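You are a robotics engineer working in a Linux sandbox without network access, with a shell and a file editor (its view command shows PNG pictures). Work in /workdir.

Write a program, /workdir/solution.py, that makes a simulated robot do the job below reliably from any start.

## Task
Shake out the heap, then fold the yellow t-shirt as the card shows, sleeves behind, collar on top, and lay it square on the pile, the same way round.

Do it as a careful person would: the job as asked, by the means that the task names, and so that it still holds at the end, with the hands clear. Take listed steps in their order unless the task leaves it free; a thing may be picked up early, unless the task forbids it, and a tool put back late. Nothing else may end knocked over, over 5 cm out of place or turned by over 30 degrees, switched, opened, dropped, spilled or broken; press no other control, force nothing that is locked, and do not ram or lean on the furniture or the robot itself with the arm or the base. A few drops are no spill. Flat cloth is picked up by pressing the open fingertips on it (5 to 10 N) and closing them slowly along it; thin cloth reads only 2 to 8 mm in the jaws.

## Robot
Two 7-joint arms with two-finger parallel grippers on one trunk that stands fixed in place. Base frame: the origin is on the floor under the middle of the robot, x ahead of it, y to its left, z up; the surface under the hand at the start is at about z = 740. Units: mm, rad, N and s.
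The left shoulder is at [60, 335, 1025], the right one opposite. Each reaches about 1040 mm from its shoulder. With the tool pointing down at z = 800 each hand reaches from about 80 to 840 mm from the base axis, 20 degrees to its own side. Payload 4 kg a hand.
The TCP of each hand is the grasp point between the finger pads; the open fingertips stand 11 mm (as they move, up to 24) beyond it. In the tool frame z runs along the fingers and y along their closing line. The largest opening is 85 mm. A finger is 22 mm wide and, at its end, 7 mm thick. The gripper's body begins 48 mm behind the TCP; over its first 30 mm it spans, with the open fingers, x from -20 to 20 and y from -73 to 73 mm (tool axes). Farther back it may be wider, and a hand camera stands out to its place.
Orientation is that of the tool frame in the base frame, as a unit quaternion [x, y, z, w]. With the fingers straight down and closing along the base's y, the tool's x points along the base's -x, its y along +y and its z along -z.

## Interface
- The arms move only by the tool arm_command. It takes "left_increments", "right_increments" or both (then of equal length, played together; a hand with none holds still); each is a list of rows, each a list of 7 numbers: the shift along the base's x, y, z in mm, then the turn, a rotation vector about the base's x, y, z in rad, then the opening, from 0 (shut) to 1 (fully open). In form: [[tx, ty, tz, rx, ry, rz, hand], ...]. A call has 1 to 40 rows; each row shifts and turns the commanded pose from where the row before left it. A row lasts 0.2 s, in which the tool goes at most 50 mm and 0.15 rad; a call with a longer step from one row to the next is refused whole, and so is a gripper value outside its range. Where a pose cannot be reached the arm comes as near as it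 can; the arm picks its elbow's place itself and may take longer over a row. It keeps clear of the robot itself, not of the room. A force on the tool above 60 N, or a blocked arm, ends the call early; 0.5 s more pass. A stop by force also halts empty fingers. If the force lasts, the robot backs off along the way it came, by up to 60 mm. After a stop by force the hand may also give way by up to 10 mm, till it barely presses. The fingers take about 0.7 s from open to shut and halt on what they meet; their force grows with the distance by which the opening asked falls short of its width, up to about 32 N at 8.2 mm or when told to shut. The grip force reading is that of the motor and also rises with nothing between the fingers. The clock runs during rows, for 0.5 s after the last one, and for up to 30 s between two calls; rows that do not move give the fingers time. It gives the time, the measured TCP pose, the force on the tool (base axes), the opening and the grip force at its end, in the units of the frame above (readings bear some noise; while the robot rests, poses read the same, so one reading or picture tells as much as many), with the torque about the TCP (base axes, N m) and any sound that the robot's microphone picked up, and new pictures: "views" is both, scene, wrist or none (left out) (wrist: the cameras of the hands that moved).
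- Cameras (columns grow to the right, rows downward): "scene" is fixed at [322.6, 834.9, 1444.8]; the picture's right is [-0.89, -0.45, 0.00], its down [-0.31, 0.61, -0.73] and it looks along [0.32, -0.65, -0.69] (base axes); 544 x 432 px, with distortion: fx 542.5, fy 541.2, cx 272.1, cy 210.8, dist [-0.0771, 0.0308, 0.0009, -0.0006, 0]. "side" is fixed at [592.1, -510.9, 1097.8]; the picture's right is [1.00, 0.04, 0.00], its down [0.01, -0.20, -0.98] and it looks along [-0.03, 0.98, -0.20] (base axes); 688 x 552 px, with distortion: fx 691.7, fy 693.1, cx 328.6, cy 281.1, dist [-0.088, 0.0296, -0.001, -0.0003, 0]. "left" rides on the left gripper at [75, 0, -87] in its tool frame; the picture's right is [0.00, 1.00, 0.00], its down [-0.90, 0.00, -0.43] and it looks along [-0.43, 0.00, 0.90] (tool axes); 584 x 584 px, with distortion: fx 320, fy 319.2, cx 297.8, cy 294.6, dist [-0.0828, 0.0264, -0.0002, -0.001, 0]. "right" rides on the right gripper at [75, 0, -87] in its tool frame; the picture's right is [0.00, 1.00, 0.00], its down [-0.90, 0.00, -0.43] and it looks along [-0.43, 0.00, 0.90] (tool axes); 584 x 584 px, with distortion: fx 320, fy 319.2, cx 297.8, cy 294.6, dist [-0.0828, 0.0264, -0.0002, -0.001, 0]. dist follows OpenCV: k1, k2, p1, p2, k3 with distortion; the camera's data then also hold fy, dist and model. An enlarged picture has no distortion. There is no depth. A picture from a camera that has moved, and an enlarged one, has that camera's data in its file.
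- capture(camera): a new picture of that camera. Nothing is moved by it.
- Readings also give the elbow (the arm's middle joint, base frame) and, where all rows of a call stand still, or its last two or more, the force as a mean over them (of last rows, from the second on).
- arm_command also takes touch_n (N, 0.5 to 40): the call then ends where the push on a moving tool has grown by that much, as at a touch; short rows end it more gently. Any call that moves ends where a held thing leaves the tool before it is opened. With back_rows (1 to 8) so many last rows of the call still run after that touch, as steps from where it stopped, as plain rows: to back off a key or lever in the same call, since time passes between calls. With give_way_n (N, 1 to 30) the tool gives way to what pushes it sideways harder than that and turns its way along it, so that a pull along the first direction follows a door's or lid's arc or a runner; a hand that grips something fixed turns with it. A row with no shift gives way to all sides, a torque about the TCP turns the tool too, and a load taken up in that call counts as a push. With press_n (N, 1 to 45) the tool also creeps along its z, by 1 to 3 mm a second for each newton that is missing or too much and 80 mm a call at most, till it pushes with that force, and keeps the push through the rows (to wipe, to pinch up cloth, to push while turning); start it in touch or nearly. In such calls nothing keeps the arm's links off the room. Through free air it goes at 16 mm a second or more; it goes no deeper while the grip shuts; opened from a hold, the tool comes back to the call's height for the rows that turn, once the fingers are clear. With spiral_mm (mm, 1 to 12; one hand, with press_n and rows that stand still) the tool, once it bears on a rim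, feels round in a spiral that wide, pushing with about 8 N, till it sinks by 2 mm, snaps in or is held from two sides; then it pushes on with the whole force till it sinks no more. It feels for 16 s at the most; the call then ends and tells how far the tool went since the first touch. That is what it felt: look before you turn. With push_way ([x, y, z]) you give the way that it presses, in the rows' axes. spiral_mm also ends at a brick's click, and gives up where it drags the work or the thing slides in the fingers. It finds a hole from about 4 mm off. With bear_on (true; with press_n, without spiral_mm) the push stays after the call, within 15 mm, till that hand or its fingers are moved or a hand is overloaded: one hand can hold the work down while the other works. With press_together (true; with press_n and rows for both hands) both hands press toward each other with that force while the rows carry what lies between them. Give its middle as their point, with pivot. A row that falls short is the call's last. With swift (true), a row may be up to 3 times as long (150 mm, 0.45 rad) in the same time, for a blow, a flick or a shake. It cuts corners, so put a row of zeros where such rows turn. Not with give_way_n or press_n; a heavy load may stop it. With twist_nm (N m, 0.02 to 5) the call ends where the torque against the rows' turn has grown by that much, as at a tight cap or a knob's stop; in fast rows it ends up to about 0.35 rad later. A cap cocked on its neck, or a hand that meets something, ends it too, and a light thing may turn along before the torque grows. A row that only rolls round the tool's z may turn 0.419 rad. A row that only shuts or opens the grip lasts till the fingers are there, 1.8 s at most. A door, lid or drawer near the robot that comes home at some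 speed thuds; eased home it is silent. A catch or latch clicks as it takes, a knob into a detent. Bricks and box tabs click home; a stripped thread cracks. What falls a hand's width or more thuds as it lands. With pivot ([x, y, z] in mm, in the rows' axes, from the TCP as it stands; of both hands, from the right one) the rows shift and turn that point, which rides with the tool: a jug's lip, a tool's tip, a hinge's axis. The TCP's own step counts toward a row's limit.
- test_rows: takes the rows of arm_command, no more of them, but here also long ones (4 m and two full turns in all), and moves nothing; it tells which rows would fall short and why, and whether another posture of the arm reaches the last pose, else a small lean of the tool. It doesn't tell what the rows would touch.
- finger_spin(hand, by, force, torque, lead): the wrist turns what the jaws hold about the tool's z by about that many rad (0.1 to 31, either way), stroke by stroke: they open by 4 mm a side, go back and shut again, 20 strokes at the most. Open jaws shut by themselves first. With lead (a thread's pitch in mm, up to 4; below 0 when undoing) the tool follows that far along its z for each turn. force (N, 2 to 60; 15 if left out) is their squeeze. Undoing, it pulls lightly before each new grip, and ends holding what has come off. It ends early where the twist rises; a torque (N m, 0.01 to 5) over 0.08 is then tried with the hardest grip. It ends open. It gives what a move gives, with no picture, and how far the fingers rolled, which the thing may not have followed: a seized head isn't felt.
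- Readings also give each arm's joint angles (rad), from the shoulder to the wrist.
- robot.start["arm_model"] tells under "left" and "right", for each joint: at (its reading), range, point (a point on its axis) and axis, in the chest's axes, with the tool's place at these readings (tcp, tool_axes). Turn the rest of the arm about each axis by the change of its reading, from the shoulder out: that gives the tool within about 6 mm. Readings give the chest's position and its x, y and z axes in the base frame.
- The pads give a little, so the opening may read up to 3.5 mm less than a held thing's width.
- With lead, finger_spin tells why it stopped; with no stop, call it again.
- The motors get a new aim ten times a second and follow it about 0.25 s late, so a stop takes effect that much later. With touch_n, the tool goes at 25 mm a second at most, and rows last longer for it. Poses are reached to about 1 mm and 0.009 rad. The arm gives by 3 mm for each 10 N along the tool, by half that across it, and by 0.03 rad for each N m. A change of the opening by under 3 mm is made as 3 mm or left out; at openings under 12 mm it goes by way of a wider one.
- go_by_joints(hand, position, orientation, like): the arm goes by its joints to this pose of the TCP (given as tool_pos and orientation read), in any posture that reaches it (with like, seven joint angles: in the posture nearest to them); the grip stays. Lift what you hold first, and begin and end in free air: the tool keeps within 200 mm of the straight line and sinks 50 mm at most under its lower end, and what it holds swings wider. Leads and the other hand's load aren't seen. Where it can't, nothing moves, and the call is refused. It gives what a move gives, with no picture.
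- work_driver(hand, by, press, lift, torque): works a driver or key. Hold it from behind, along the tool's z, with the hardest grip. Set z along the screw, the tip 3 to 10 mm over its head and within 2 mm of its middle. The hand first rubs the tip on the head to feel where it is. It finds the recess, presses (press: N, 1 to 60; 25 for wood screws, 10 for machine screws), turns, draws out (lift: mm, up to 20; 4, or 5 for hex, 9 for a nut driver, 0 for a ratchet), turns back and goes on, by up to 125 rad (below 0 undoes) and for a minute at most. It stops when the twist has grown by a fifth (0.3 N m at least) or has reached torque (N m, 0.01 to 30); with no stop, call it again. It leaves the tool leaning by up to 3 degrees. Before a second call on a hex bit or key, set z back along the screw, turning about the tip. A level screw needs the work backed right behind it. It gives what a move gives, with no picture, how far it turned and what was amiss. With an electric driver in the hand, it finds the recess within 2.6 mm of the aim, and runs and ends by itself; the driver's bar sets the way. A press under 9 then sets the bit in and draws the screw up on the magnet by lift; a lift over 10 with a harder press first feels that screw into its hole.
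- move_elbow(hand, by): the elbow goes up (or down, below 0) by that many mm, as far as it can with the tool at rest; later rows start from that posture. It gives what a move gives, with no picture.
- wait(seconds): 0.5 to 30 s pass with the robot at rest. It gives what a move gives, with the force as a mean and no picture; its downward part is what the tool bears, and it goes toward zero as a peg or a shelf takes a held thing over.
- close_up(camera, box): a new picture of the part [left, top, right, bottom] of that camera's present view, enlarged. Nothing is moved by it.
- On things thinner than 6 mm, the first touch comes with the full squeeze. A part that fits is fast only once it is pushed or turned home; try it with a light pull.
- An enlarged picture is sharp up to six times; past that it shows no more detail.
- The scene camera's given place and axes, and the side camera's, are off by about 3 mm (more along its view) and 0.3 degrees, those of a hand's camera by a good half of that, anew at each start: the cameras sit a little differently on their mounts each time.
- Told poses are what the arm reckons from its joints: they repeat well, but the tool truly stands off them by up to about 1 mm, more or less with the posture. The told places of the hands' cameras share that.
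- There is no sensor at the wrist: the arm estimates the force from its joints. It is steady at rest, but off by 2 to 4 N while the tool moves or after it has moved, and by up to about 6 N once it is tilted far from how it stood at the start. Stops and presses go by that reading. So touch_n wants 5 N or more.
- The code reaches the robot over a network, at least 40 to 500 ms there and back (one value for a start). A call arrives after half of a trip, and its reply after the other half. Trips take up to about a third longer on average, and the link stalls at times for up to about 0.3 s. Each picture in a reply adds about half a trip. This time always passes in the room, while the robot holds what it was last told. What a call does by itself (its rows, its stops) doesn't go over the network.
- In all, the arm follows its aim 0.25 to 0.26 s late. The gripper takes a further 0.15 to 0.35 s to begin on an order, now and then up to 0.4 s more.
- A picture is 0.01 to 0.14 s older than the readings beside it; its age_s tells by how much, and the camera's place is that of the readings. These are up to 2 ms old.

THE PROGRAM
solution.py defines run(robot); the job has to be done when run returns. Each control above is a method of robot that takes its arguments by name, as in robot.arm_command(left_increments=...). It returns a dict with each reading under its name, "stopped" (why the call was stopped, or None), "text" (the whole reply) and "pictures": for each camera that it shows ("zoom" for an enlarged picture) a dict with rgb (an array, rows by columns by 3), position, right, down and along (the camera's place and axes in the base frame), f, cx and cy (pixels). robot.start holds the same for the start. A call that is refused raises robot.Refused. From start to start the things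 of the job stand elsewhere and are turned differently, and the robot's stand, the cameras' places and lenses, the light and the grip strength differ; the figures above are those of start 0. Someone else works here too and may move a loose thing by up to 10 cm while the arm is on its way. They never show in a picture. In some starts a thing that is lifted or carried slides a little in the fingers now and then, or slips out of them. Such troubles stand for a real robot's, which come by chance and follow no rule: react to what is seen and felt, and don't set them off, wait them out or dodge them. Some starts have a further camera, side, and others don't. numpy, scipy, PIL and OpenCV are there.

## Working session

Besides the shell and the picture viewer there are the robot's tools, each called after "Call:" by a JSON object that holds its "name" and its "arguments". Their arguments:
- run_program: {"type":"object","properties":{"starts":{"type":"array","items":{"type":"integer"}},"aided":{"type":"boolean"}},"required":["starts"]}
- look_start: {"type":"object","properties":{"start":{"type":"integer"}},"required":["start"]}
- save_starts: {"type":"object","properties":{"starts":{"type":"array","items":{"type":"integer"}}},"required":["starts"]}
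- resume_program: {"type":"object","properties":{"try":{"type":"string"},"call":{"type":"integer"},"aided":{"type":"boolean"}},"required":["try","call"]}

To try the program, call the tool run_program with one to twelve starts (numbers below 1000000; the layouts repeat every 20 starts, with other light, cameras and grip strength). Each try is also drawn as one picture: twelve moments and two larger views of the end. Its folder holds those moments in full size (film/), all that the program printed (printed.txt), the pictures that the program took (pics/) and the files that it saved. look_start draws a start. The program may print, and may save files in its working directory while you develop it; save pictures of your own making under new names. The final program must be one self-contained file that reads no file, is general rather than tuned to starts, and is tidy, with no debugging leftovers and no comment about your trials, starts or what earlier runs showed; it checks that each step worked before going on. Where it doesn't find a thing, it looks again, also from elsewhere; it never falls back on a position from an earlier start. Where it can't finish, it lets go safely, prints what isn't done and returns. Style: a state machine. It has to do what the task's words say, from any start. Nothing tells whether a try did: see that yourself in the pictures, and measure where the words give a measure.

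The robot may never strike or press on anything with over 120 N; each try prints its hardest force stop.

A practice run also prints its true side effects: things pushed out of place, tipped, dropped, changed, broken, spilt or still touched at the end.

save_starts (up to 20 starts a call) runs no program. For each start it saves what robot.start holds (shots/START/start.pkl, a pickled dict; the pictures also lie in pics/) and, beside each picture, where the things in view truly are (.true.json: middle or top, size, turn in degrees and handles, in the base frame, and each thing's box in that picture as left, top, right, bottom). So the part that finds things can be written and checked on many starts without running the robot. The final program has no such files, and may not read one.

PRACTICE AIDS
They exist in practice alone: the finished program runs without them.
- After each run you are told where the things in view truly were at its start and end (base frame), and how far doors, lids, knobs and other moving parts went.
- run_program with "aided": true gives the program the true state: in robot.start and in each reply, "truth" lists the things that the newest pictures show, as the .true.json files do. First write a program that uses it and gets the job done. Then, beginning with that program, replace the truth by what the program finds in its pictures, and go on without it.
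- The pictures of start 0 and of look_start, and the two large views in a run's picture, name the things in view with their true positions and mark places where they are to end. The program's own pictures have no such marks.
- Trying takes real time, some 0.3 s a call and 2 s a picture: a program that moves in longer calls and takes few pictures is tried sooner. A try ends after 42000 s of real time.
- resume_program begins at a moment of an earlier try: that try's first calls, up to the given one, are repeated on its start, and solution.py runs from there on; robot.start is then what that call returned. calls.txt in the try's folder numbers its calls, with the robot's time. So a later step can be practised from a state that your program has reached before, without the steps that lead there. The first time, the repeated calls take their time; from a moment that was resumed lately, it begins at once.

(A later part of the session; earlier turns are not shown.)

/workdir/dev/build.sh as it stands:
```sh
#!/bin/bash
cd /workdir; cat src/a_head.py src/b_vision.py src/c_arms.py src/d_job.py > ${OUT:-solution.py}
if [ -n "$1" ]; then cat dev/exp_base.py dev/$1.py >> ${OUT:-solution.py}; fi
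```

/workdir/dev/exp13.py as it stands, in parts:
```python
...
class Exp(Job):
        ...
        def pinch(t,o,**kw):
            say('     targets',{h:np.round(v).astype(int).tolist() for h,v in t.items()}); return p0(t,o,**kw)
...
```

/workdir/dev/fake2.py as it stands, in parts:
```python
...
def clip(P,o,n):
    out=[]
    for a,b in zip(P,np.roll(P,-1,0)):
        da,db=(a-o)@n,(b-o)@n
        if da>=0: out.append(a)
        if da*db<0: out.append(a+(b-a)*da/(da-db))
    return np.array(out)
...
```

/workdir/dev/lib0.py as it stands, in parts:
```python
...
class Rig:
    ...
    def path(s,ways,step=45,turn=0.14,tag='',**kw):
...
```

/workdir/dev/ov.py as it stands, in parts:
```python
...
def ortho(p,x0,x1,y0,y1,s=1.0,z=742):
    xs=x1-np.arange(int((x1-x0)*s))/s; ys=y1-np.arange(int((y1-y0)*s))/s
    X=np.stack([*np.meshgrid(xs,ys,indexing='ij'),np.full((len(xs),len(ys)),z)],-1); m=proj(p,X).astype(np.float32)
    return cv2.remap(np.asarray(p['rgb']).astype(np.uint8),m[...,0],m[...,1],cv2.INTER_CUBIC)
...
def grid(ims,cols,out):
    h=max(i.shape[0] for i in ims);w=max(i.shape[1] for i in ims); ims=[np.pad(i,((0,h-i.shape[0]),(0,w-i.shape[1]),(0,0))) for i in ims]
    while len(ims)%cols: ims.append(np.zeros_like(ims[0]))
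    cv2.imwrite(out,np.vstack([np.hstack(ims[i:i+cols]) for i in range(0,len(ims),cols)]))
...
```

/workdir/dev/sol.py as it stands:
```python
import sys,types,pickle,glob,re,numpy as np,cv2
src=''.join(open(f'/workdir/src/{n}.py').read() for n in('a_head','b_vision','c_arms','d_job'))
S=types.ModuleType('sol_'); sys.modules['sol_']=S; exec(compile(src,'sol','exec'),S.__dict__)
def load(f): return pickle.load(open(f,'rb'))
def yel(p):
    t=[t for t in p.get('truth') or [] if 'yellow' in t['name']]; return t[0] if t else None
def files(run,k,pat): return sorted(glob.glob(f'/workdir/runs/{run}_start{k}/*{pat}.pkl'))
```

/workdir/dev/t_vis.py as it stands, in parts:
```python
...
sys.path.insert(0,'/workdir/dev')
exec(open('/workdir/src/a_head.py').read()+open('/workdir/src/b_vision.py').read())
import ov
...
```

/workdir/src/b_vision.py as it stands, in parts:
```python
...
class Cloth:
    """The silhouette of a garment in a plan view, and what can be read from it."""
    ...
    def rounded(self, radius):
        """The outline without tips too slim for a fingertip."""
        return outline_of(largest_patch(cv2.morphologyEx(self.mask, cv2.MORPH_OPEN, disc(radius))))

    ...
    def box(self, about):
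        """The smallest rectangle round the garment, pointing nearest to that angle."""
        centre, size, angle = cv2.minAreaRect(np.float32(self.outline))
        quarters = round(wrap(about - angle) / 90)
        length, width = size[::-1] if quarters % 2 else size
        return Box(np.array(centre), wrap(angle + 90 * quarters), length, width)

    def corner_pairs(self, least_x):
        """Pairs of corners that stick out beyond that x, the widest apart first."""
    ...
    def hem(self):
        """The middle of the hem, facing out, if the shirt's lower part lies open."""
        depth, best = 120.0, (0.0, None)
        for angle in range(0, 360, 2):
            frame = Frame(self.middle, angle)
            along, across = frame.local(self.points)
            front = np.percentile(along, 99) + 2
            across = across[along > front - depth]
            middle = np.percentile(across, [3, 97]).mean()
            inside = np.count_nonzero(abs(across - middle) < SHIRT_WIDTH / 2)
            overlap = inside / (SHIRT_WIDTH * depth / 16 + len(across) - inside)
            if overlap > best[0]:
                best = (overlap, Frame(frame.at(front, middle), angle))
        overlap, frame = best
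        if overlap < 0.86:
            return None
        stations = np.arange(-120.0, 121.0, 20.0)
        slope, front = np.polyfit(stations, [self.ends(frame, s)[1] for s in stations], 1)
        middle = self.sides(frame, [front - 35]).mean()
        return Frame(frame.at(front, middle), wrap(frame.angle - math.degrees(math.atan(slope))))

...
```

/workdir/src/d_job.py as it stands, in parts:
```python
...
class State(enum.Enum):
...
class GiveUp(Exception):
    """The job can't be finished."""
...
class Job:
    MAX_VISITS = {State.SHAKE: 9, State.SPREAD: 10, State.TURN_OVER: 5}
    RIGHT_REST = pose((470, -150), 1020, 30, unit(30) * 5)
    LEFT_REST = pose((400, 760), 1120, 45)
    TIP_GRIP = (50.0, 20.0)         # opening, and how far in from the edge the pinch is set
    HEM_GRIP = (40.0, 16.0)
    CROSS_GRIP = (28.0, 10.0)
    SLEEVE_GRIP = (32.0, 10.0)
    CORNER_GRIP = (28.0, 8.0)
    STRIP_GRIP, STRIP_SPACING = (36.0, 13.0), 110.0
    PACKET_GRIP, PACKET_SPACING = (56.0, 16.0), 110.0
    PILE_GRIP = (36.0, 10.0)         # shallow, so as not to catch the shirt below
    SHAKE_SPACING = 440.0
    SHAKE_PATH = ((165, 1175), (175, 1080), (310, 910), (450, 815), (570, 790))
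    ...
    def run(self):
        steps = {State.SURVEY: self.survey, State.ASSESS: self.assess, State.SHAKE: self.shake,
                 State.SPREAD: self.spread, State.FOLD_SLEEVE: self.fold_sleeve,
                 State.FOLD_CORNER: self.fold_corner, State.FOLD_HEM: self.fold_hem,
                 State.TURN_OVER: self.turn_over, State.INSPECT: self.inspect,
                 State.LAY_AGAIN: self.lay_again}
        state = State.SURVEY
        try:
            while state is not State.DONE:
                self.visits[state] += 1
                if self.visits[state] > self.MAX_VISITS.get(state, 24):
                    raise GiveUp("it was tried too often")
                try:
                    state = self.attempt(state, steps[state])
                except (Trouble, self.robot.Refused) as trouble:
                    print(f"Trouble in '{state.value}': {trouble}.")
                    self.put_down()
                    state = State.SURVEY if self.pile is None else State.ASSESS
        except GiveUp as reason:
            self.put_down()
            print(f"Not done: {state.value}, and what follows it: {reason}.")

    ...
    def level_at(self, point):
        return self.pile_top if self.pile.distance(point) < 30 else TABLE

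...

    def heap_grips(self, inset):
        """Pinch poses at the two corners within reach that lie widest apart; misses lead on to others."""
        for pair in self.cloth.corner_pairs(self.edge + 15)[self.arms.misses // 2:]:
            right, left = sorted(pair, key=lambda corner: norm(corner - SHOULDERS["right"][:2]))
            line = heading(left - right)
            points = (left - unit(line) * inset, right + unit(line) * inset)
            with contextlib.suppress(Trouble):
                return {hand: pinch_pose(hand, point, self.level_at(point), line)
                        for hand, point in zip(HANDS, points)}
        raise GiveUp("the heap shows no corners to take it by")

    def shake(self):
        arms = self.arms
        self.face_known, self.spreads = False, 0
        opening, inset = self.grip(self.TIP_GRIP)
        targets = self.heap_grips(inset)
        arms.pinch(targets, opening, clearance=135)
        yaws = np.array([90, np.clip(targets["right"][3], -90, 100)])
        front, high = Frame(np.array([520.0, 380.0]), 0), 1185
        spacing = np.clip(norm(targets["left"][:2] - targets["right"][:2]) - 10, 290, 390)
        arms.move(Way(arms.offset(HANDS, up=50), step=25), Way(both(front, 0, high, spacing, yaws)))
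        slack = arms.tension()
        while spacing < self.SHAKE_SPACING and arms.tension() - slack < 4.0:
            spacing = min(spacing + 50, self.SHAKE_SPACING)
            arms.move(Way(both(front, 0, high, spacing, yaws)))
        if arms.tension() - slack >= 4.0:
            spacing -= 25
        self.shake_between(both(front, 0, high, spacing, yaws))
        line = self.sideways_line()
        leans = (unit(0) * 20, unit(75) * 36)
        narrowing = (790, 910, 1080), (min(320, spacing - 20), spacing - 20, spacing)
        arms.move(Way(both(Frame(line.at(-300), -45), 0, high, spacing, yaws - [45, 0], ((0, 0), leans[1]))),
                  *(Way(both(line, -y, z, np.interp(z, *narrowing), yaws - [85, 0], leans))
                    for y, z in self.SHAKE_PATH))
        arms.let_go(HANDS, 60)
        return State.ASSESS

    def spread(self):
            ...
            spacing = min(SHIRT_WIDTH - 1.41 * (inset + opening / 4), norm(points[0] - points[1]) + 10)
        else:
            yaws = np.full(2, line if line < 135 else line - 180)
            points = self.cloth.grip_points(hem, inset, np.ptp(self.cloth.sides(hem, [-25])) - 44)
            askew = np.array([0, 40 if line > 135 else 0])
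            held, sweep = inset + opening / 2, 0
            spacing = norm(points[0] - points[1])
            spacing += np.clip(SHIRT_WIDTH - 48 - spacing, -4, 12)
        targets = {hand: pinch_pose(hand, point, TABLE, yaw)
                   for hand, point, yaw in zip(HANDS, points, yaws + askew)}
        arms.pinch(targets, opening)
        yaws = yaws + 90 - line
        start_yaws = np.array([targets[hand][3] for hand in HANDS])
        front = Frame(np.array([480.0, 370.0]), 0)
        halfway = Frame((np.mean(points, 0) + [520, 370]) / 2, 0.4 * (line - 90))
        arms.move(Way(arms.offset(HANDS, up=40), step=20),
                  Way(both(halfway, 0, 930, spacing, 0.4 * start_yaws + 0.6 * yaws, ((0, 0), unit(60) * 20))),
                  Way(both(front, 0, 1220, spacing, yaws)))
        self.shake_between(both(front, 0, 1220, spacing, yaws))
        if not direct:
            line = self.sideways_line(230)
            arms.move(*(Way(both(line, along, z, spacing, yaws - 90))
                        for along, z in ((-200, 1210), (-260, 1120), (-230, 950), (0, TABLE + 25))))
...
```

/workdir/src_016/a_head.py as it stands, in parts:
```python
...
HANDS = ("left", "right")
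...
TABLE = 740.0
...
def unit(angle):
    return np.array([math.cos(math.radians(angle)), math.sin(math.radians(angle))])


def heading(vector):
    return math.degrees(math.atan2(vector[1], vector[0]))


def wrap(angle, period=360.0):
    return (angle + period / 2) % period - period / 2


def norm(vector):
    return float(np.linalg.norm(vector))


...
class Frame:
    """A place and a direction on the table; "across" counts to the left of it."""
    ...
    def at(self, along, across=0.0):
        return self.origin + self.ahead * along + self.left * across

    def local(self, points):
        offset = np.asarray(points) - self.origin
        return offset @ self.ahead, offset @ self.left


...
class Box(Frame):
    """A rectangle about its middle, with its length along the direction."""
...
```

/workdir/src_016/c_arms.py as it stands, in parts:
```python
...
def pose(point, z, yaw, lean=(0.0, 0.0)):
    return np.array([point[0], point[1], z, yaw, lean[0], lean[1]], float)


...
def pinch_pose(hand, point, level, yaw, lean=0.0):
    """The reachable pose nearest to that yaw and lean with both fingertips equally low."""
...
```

View /workdir/out/a.png

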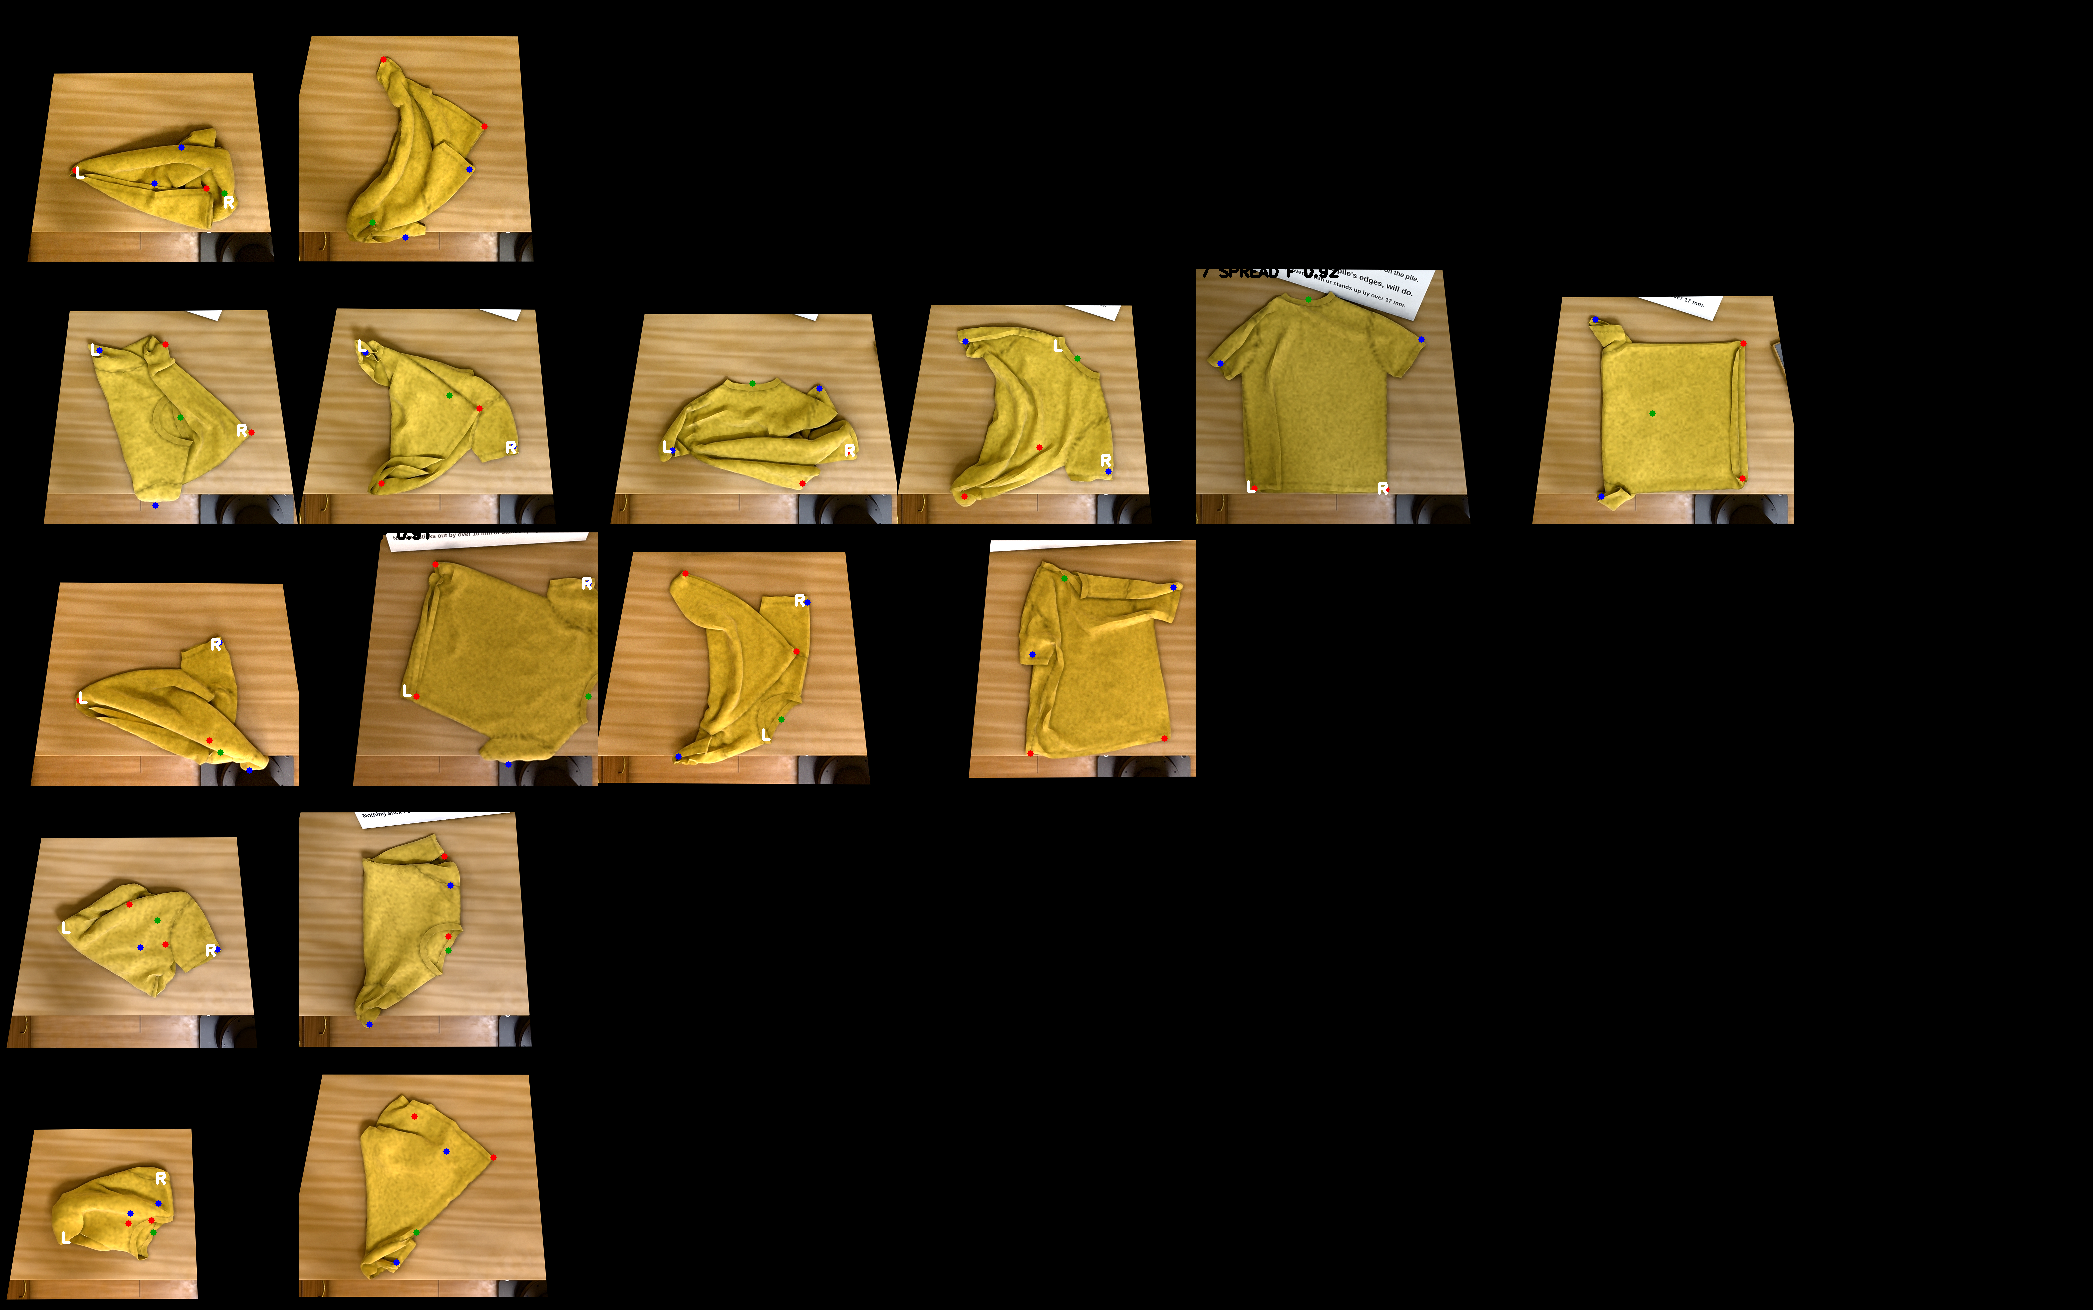

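```bash
cd /workdir; for k in 6 7 11 12 3; do echo "== $k"; cat runs/017_start$k/printed.txt | cut -c1-150 | uniq -c | head -14; done; grep -n -A14 "assess SHAKE" runs/017_start6/log.txt | sed -n 45,75p | cut -c1-230
```

```text
== 6
      1 Trouble in 'lay the shirt flat, face down': forced (left hand): the held thing left the tool.
      3 Missed in 'shake out the heap': a hand didn't get to the cloth.
      1 Not done: shake out the heap, and what follows it: it was tried too often.
== 7
      1 Trouble in 'lay the shirt flat, face down': forced (right hand): the held thing left the tool.
      3 Trouble in 'lay the shirt flat, face down': the right hand can't reach [645. 534.].
      1 Trouble in 'shake out the heap': the left hand holds no cloth.
      1 Not done: lay the shirt flat, face down, and what follows it: it was tried too often.
== 11
      1 Trouble in 'turn the shirt over onto the pile': forced (right hand): the held thing left the tool.
      3 Missed in 'shake out the heap': a hand didn't get to the cloth.
      1 Not done: shake out the heap, and what follows it: it was tried too often.
== 12
      1 Missed in 'fold the hem up to the collar': the right hand caught too little cloth.
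      1 Trouble in 'turn the shirt over onto the pile': forced (left hand): the held thing left the tool.
      3 Missed in 'shake out the heap': a hand didn't get to the cloth.
      1 Not done: shake out the heap, and what follows it: it was tried too often.
== 3
      1 Trouble in 'lay the shirt flat, face down': forced (left hand): the held thing left the tool.
      1 Trouble in 'lay the shirt flat, face down': the left hand holds no cloth.
      2 Missed in 'shake out the heap': a hand didn't get to the cloth.
      1 Not done: shake out the heap, and what follows it: it was tried too often.
71-     > right hand out of reach, approached as far as the arm can: row 15 (row 15: the arm would meet the other arm; short by 33.0 mm and 0.035 rad)
72-     wait
73-[assess.look] #62 t=151 real=3929 l:[492,390,1200] F[1,-2,-1] w85.1 g0 J[-0.9,0.5,-1.5,1.0,0.7,1.9,-0.4] r:[469,-151,1021] F[0,0,1] w85.1 g0 J[0.6,0.3,0.3,1.6,-0.1,1.2,0.2]
74-     truth 24_assess_leftzoom {'corners': [[726, 561, 742], [339, 633, 763], [341, 477, 736], [578, 347, 742]], 'top_z': 787.0, 'own_corners': [[576, 346, 752], [720, 567, 747], [481, 379, 749], [334, 519, 672]], 'lies_open': 0
75:     assess SHAKE hem None face_up True top None area 60042.0
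76-     targets {'left': [688, 550, 740, 11, 0, 0], 'right': [399, 492, 740, 29, 44, 24]}
77-[shake.pinch] #66 t=157 real=3964 l:[688,549,872] F[-1,-1,-2] w62.3 g0 J[-0.6,1.2,-1.3,0.7,1.2,1.7,-0.2] r:[401,465,886] F[-2,2,0] w62.3 g0 J[1.6,1.2,0.6,0.7,0.2,0.8,-1.0]
78-     ! off left 128 0.01 [688, 550, 744, 11, 0, 0] [-0.616, 1.239, -1.306, 0.686, 1.155, 1.669, -0.241]
79-     ! off right 137 0.03 [399, 492, 752, 29, 44, 24] [1.555, 1.18, 0.585, 0.724, 0.169, 0.761, -1.037]
80-     > right hand out of reach, approached as far as the arm can: row 15 (row 15: the arm would meet the other arm; short by 29.0 mm and 0.035 rad)
81-     wait
82-[assess.look] #68 t=163 real=3991 l:[491,390,1200] F[0,-2,0] w85.1 g0 J[-0.9,0.5,-1.6,1.0,0.7,1.9,-0.4] r:[470,-148,1019] F[-1,1,1] w85.1 g0 J[0.6,0.3,0.3,1.6,-0.1,1.2,0.2]
83-     truth 27_assess_leftzoom {'corners': [[726, 561, 742], [339, 633, 763], [341, 477, 736], [578, 347, 742]], 'top_z': 787.0, 'own_corners': [[576, 346, 752], [720, 567, 747], [481, 379, 749], [334, 519, 672]], 'lies_open': 0
84:     assess SHAKE hem None face_up True top None area 59998.0
85-[put_down] #72 t=167 real=4016 l:[491,390,1200] F[0,-2,0] w40.3 g0 J[-0.9,0.5,-1.6,1.0,0.7,1.9,-0.4] r:[469,-149,1019] F[-1,1,1] w39.9 g0 J[0.6,0.3,0.3,1.6,-0.1,1.2,0.2]
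```

```bash
cd /workdir; cat > dev/t_hem.py <<'EOF'
import sys; sys.path.insert(0,'/workdir/dev')
from sol import *
import itertools,math
D=pickle.load(open('/workdir/out/hemset.pkl','rb'))
for o in D:
    o['c']=S.Cloth(np.unpackbits(o['mask'])[:850*1350].reshape(850,1350),None)
    t=o['truth']; o['hem']=None
    if t:
        c=np.array(t['own_corners'])[:2]; 
        near=[np.linalg.norm(o['c'].outline-q[:2],axis=1).min() for q in c]
        o['hemlen']=np.linalg.norm(c[0,:2]-c[1,:2]); o['near']=max(near); o['hem']=c[:,:2]
def right(o,fr):
    if fr is None: return '-'
    if o['hem'] is None: return '?'
    m=o['hem'].mean(0); e=o['hem'][0]-o['hem'][1]
    return 'T' if np.linalg.norm(m-fr.origin)<60 and abs(S.wrap(S.heading(e)-fr.angle-90,180))<20 else 'F'
def score(c,depth):
    best=(0,None)
    for angle in range(0,360,2):
        frame=S.Frame(c.middle,angle); along,across=frame.local(c.points)
        front=np.percentile(along,99)+2; across=across[along>front-depth]; middle=np.percentile(across,[3,97]).mean()
        inside=np.count_nonzero(abs(across-middle)<160); ov=inside/(320*depth/16+len(across)-inside)
        if ov>best[0]: best=(ov,S.Frame(frame.at(front,middle),angle))
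    return best
if __name__=='__main__':
    for dep in (40,60,80,120,180):
        N=[];R=[]
        for o in D:
            s,f=score(o['c'],dep); (R if o['rec'] else N).append((s,right(o,f),o))
        print('depth',dep)
        heaps=[s for s,r,o in N if o['n']==0]; rest=[(s,r,o['name']) for s,r,o in N if o['n']>0]
        print('  heaps max %.2f'%max(heaps),' normal lowest',[(round(s,2),r,n) for s,r,n in sorted(rest)[:3]],'false',[(round(s,2),n) for s,r,n in rest if r=='F'])
        print('  rec',' '.join(f'{s:.2f}{r}' for s,r,o in sorted(R,key=lambda x:-x[0])[:28]))
    print([(o['name'],round(o['hemlen']),round(o['near'])) for o in D if o['rec'] and o['hemlen']>240 and o['near']<30])
EOF
python3 dev/t_hem.py
```

```text
depth 40
  heaps max 0.53  normal lowest [(np.float64(0.46), 'T', '013:74/3'), (np.float64(0.69), 'F', '013:75/3'), (np.float64(0.72), 'F', '013:73/4')] false [(np.float64(0.76), '013:61/4'), (np.float64(0.72), '013:73/4'), (np.float64(0.69), '013:75/3'), (np.float64(0.76), '013:76/4')]
  rec 1.05T 1.04T 1.03T 1.02F 1.02T 1.02T 1.01T 1.00T 1.00T 0.99T 0.97F 0.97T 0.96F 0.96F 0.95F 0.95T 0.94F 0.93T 0.93T 0.93F 0.92F 0.92T 0.91F 0.90F 0.90F 0.89T 0.89T 0.87F
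depth 60
  heaps max 0.58  normal lowest [(np.float64(0.48), 'T', '013:74/3'), (np.float64(0.69), 'F', '013:75/3'), (np.float64(0.73), 'F', '013:73/4')] false [(np.float64(0.75), '013:61/4'), (np.float64(0.73), '013:73/4'), (np.float64(0.69), '013:75/3'), (np.float64(0.77), '013:76/4')]
  rec 1.03T 1.02T 1.01T 1.01F 1.00T 1.00T 0.99T 0.98T 0.98T 0.98T 0.98T 0.96F 0.96T 0.96F 0.93F 0.93F 0.92T 0.92T 0.92T 0.92T 0.90F 0.90F 0.90F 0.89F 0.89F 0.89F 0.87T 0.86F
depth 80
  heaps max 0.62  normal lowest [(np.float64(0.48), 'T', '013:74/3'), (np.float64(0.7), 'F', '013:75/3'), (np.float64(0.73), 'F', '013:73/4')] false [(np.float64(0.75), '013:61/4'), (np.float64(0.73), '013:73/4'), (np.float64(0.7), '013:75/3'), (np.float64(0.77), '013:76/4')]
  rec 1.02T 1.01T 1.00T 1.00T 1.00T 0.99F 0.99T 0.97T 0.97T 0.97T 0.96T 0.96T 0.96F 0.95F 0.92F 0.92F 0.90F 0.90T 0.89T 0.89T 0.89F 0.89F 0.89F 0.88T 0.88F 0.88F 0.87F 0.87F
depth 120
  heaps max 0.65  normal lowest [(np.float64(0.42), 'T', '013:74/3'), (np.float64(0.71), 'F', '013:75/3'), (np.float64(0.73), 'F', '013:73/4')] false [(np.float64(0.75), '013:61/4'), (np.float64(0.73), '013:73/4'), (np.float64(0.71), '013:75/3'), (np.float64(0.78), '013:76/4')]
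  rec 1.01T 1.00T 0.99T 0.99T 0.99T 0.98T 0.98T 0.97T 0.97T 0.94F 0.94F 0.93F 0.93T 0.93F 0.91F 0.90F 0.89T 0.89F 0.88F 0.88F 0.87F 0.87F 0.87F 0.87F 0.86F 0.86F 0.86F 0.86F
depth 180
  heaps max 0.53  normal lowest [(np.float64(0.29), 'F', '013:74/3'), (np.float64(0.7), 'F', '013:75/3'), (np.float64(0.73), 'F', '013:76/4')] false [(np.float64(0.76), '013:61/4'), (np.float64(0.73), '013:73/4'), (np.float64(0.29), '013:74/3'), (np.float64(0.7), '013:75/3'), (np.float64(0.73), '013:76/4')]
  rec 1.01T 0.99T 0.99T 0.99T 0.97T 0.97T 0.96T 0.96T 0.95T 0.93T 0.93F 0.92F 0.92F 0.92F 0.90F 0.89F 0.86F 0.86F 0.85F 0.85F 0.85F 0.85F 0.85T 0.85T 0.84F 0.84F 0.82F 0.82F
[('017:0/2', 266, 15), ('017:0/6', 292, 3), ('017:0/8', 263, 2), ('017:1/3', 274, 9), ('017:1/6', 276, 6), ('017:2/2', 289, 7), ('017:3/2', 247, 19), ('017:3/3', 308, 5), ('017:3/5', 287, 6), ('017:5/3', 276, 4), ('017:6/3', 264, 2), ('017:7/2', 267, 2), ('017:7/9', 287, 4), ('017:7/10', 293, 10), ('017:9/3', 290, 12), ('017:9/6', 296, 25), ('017:9/8', 294, 2)]
```

```bash
cd /workdir; cat > dev/t_hem2.py <<'EOF'
from t_hem import *
def cands(c):
    O=c.rounded(4); n=len(O)
    idx=sorted(cv2.convexHull(np.float32(O),returnPoints=False)[:,0])
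    P=cv2.approxPolyDP(np.float32(O[idx]),9,True)[:,0]
    I=[int(np.argmin(np.linalg.norm(O-p,axis=1))) for p in P]; out=[]
    for i,j in itertools.permutations(I,2):
        L=S.norm(O[i]-O[j])
        if not 255<L<350: continue
        seg=np.roll(O,-i,0)[:(j-i)%n+1]
        if len(seg)>1.4*L: continue
        f=S.Frame((O[i]+O[j])/2,S.heading(O[j]-O[i])+90)
        if f.local(c.middle)[0]>0: f.angle+=180
        dev=f.local(seg)[0]
        def ang(k,s,other):
            R=np.roll(O,-k,0)[::s]; q=R[np.argmax(np.linalg.norm(R-O[k],axis=1)>110)]
            return abs(S.wrap(S.heading(q-O[k])-S.heading(O[other]-O[k])))
        out.append(dict(f=f,L=L,out=dev.max(),inn=-dev.min(),a=sorted([ang(i,-1,j),ang(j,1,i)])))
    return out
if __name__=='__main__':
    N=[]
    for o in D:
        if o['name'].startswith('013'): continue
        C=[k for k in cands(o['c']) if k['out']<22 and k['inn']<22]; s,f=score(o['c'],120)
        if o['rec']: print(o['name'],f'{s:.2f}{right(o,f)}','|',' ; '.join(f"{right(o,k['f'])} L{k['L']:.0f} +{k['out']:.0f}/-{k['inn']:.0f} a{k['a'][0]:.0f},{k['a'][1]:.0f}" for k in C))
        elif o['n']>0: N.append(s)
    print(np.round(sorted(N)[:12],2))
EOF
cd dev; python3 t_hem2.py
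```

```text
017:0/1 0.86F | F L281 +5/-14 a66,114
017:0/2 0.89T | T L266 +21/-10 a89,89 ; F L296 +6/-10 a51,97
017:0/3 0.86F | 
017:0/4 0.87F | 
017:0/5 0.88F | 
017:0/6 0.98T | T L300 +10/-2 a88,96 ; F L299 +6/-12 a73,116
017:0/7 0.82F | T L258 +11/-5 a55,91
017:0/8 0.80T | T L296 +4/-2 a60,70
017:0/9 0.75F | F L269 +20/-0 a44,127
017:1/1 0.80F | F L345 +22/-17 a58,109
017:1/2 0.87F | 
017:1/3 0.93T | 
017:1/4 0.97T | F L294 +8/-0 a87,90 ; T L328 +4/-14 a79,92 ; F L315 +6/-15 a59,100
017:1/5 0.98T | F L292 +12/-0 a89,93 ; T L324 +6/-0 a77,93 ; F L312 +5/-15 a59,100
017:1/6 0.99T | T L306 +9/-3 a86,101 ; F L328 +6/-13 a104,106
017:11/3 0.82F | F L257 +15/-0 a70,109
017:11/4 0.85F | F L328 +1/-22 a72,113
017:12/3 0.79F | 
017:12/4 0.85F | F L326 +3/-20 a75,93 ; F L309 +19/-6 a60,133 ; F L287 +0/-14 a73,136
017:2/2 0.81F | F L269 +1/-9 a60,135 ; F L306 +15/-1 a45,131 ; T L296 +19/-6 a41,118
017:2/3 0.87F | 
017:2/4 0.79F | F L261 +13/-0 a54,97
017:2/5 0.89F | 
017:2/6 0.90F | 
017:2/7 0.93F | T L295 +12/-0 a84,119 ; T L271 +4/-9 a87,127
017:2/8 0.91F | F L328 +6/-4 a68,115 ; F L346 +10/-0 a67,111
017:2/9 0.94F | F L333 +6/-3 a68,104
017:3/2 0.76F | F L311 +13/-19 a53,146
017:3/3 0.94F | T L272 +1/-2 a87,92 ; T L315 +14/-0 a66,90
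017:3/4 0.84F | T L286 +1/-9 a58,107 ; T L312 +10/-4 a48,106 ; F L317 +14/-3 a48,96
017:3/5 0.85F | T L310 +12/-0 a46,84 ; F L341 +11/-2 a47,77 ; F L323 +1/-5 a56,79
017:5/2 0.79F | T L300 +13/-1 a32,110
017:5/3 0.99T | T L305 +3/-16 a90,94 ; F L328 +17/-0 a78,125 ; F L261 +8/-9 a81,147
017:6/2 0.86F | F L287 +5/-17 a65,100 ; F L324 +15/-12 a48,97 ; T L327 +21/-1 a43,96
017:6/3 0.83F | T L261 +6/-11 a43,108
017:7/2 0.93F | T L300 +7/-6 a88,123
017:7/6 0.85F | F L263 +10/-6 a47,150
017:7/7 0.86F | 
017:7/8 0.87F | 
017:7/9 0.99T | T L298 +5/-0 a90,96
017:7/10 1.01T | F L314 +20/-10 a82,99 ; T L312 +10/-0 a89,95 ; T L292 +2/-2 a91,103
017:9/2 0.86F | T L297 +8/-11 a63,162 ; T L268 +0/-18 a76,163
017:9/3 1.00T | T L302 +5/-3 a91,99
017:9/6 0.88F | 
017:9/8 0.97T | T L314 +17/-0 a80,90 ; F L304 +1/-13 a67,103
[0.97 0.98 0.98 0.98 0.98 0.98 0.98 0.99 0.99 0.99 0.99 0.99]
```

```bash
cd /workdir; cat > dev/t_hem3.py <<'EOF'
from t_hem import *
r=[]
for o in D:
    if o['n']==0:
        p=o['c'].corner_pairs(o['edge']+15)[0]; k=int(o['name'].split(':')[1].split('/')[0])%20
        r.append((k,int(min(p[0][1],p[1][1])),int(max(p[0][1],p[1][1]))))
print(sorted(set((k,a//5*5,b//5*5) for k,a,b in r),key=lambda x:-x[1])[:14], len({k for k,_,_ in r}))
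print([(o['name'],round(score(o['c'],120)[0],2)) for o in D if o['name'].startswith('013') and o['n']>0])
EOF
cd dev; python3 t_hem3.py | sed 's/np.float64//g'; ls -d ../runs/0{09,10,11,12}_* | tr '\n' ' ' | sed 's#../runs/##g'; ls ../runs/012_start4*/ | head -20
```

```text
[(10, 325, 540), (3, 325, 540), (14, 325, 535), (14, 320, 535), (18, 320, 540), (16, 320, 540), (8, 320, 535), (3, 320, 530), (11, 320, 535), (4, 320, 530), (12, 320, 540), (17, 320, 535), (7, 320, 535), (6, 320, 535)] 20
[('013:61/1', (1.0)), ('013:61/2', (1.02)), ('013:61/3', (1.01)), ('013:61/4', (0.75)), ('013:63/1', (0.99)), ('013:63/2', (1.01)), ('013:64/1', (0.98)), ('013:64/2', (1.0)), ('013:66/1', (0.99)), ('013:66/2', (1.02)), ('013:66/3', (1.01)), ('013:70/1', (1.0)), ('013:70/2', (1.01)), ('013:70/3', (1.01)), ('013:71/1', (1.0)), ('013:71/2', (1.01)), ('013:71/3', (1.01)), ('013:73/1', (0.99)), ('013:73/2', (1.01)), ('013:73/3', (1.01)), ('013:73/4', (0.73)), ('013:74/1', (0.99)), ('013:74/2', (1.01)), ('013:74/3', (0.42)), ('013:75/1', (0.99)), ('013:75/2', (1.0)), ('013:75/3', (0.71)), ('013:76/1', (1.0)), ('013:76/2', (1.02)), ('013:76/3', (0.99)), ('013:76/4', (0.78)), ('013:77/1', (1.0)), ('013:77/2', (1.02)), ('013:77/3', (1.01)), ('013:79/1', (1.0)), ('013:79/2', (1.01)), ('013:79/3', (1.01))]
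009_start0 009_start12 009_start14 009_start15 009_start16 009_start2 009_start3 009_start4 009_start6 009_start7 009_start8 009_start9 011_start21 011_start22 011_start23 011_start24 011_start26 011_start27 011_start29 011_start33 011_start34 011_start36 011_start37 011_start39 012_start40 012_start41 012_start42 012_start44 012_start45 012_start47 012_start48 012_start49 012_start51 012_start52 012_start58 012_start59 ../runs/012_start40/:
01_survey_left.pkl
02_survey_right.pkl
03_survey_right.pkl
04_survey_rightzoom.pkl
05_survey_right.pkl
06_survey_rightzoom.pkl
07_assess_left.pkl
08_assess_left.pkl
09_assess_leftzoom.pkl
10_assess_left.pkl
11_assess_left.pkl
12_assess_leftzoom.pkl
13_assess_left.pkl
14_assess_left.pkl
15_assess_leftzoom.pkl
16_assess_left.pkl
17_fold_sleeve_left.pkl
18_fold_sleeve_left.pkl
19_fold_sleeve_leftzoom.pklls: cannot access '../runs/010_*': No such file or directory
```

```bash
cd /workdir; cp -r src src_017; python3 - <<'EOF'
import re
p='src/b_vision.py'; s=open(p).read()
s=s.replace("if overlap < 0.86:","if overlap < 0.92:")
open(p,'w').write(s)
p='src/d_job.py'; s=open(p).read()
old=s[s.index("    def heap_grips(self, inset):"):s.index("    def shake(self):")]
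new='''    def heap_grips(self, inset):
        """Pinch poses at the two corners within reach that lie widest apart; misses lead on to others."""
        pairs = [sorted(pair, key=lambda corner: corner[1]) for pair in self.cloth.corner_pairs(self.edge + 15)]
        pairs = [(right, left) for right, left in pairs if right[1] < self.RIGHT_HAND_LIMIT]
        for right, left in pairs[self.arms.misses // 2:]:
            line = heading(left - right)
            points = (left - unit(line) * inset, right + unit(line) * inset)
            with contextlib.suppress(Trouble):
                return {hand: pinch_pose(hand, point, self.level_at(point), line)
                        for hand, point in zip(HANDS, points)}
        raise GiveUp("the heap shows no corners to take it by")

'''
s=s.replace(old,new)
s=s.replace('''    LEFT_REST = pose((400, 760), 1120, 45)
''','''    LEFT_REST = pose((400, 760), 1120, 45)
    RIGHT_HAND_LIMIT = 440.0        # the y beyond which the right arm would meet the left one
''')
s=s.replace('''        targets = {hand: pinch_pose(hand, point, TABLE, yaw)
                   for hand, point, yaw in zip(HANDS, points, yaws + askew)}
        arms.pinch(targets, opening)
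        yaws = yaws + 90 - line''','''        try:
            targets = {hand: pinch_pose(hand, point, TABLE, yaw)
                       for hand, point, yaw in zip(HANDS, points, yaws + askew)}
        except Trouble:
            return State.SHAKE
        arms.pinch(targets, opening)
        yaws = yaws + 90 - line''')
s=s.replace("except (Trouble, self.robot.Refused) as trouble:\n                    print(f\"Trouble in '{state.value}'","except (Trouble, ValueError, self.robot.Refused) as trouble:\n                    print(f\"Trouble in '{state.value}'")
s=s.replace("MAX_VISITS = {State.SHAKE: 9, State.SPREAD: 10, State.TURN_OVER: 5}","MAX_VISITS = {State.SHAKE: 14, State.SPREAD: 12, State.TURN_OVER: 5, State.ASSESS: 40}")
open(p,'w').write(s)
EOF
diff -r src src_017; cat > dev/t_hem4.py <<'EOF'
# next pair / hem for the recovery states
from t_hem import *
import ov
class R: 
    start=None
ims=[]; s=.36; box=(280,850,100,750)
for o in D:
    if not o['rec']: continue
    c=o['c']; j=S.Job.__new__(S.Job); j.cloth=c; j.edge=o['edge']; j.arms=types.SimpleNamespace(misses=0); j.pile=S.Box(np.array([560.,-10]),0,220,180); j.pile_top=800
    p=load(o['f']); im=ov.ortho(p,*box,s,742)[...,::-1]; im=np.clip(im*(225/np.percentile(im[...,1:],97)),0,255).astype(np.uint8).copy()
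    P=lambda q:(int((box[3]-q[1])*s),int((box[1]-q[0])*s)); t=o['truth']
    for k,q in enumerate(t['own_corners']): cv2.circle(im,P(q),3,(0,0,255) if k<2 else (255,0,0),-1)
    h=c.hem()
    if h is not None: cv2.line(im,P(h.at(0,160)),P(h.at(0,-160)),(0,255,0),2)
    else:
        try:
            for hd,v in j.heap_grips(20).items(): cv2.putText(im,hd[0].upper(),np.add(P(v),(-5,5)),0,.5,(255,255,255),2)
        except S.GiveUp: pass
    cv2.putText(im,o['name'][4:],(4,14),0,.5,(255,255,255),1); ims.append(im)
ov.grid(ims,9,'/workdir/out/a.png')
EOF
cd dev; python3 t_hem4.py
```

```text
diff -r src/b_vision.py src_017/b_vision.py
159c159
<         if overlap < 0.92:
---
>         if overlap < 0.86:
diff -r src/d_job.py src_017/d_job.py
36c36
<     MAX_VISITS = {State.SHAKE: 14, State.SPREAD: 12, State.TURN_OVER: 5, State.ASSESS: 40}
---
>     MAX_VISITS = {State.SHAKE: 9, State.SPREAD: 10, State.TURN_OVER: 5}
39d38
<     RIGHT_HAND_LIMIT = 440.0        # the y beyond which the right arm would meet the left one
90c89
<                 except (Trouble, ValueError, self.robot.Refused) as trouble:
---
>                 except (Trouble, self.robot.Refused) as trouble:
311,313c310,311
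<         pairs = [sorted(pair, key=lambda corner: corner[1]) for pair in self.cloth.corner_pairs(self.edge + 15)]
<         pairs = [(right, left) for right, left in pairs if right[1] < self.RIGHT_HAND_LIMIT]
<         for right, left in pairs[self.arms.misses // 2:]:
---
>         for pair in self.cloth.corner_pairs(self.edge + 15)[self.arms.misses // 2:]:
>             right, left = sorted(pair, key=lambda corner: norm(corner - SHOULDERS["right"][:2]))
377,381c375,376
<         try:
<             targets = {hand: pinch_pose(hand, point, TABLE, yaw)
<                        for hand, point, yaw in zip(HANDS, points, yaws + askew)}
<         except Trouble:
<             return State.SHAKE
---
>         targets = {hand: pinch_pose(hand, point, TABLE, yaw)
>                    for hand, point, yaw in zip(HANDS, points, yaws + askew)}
```

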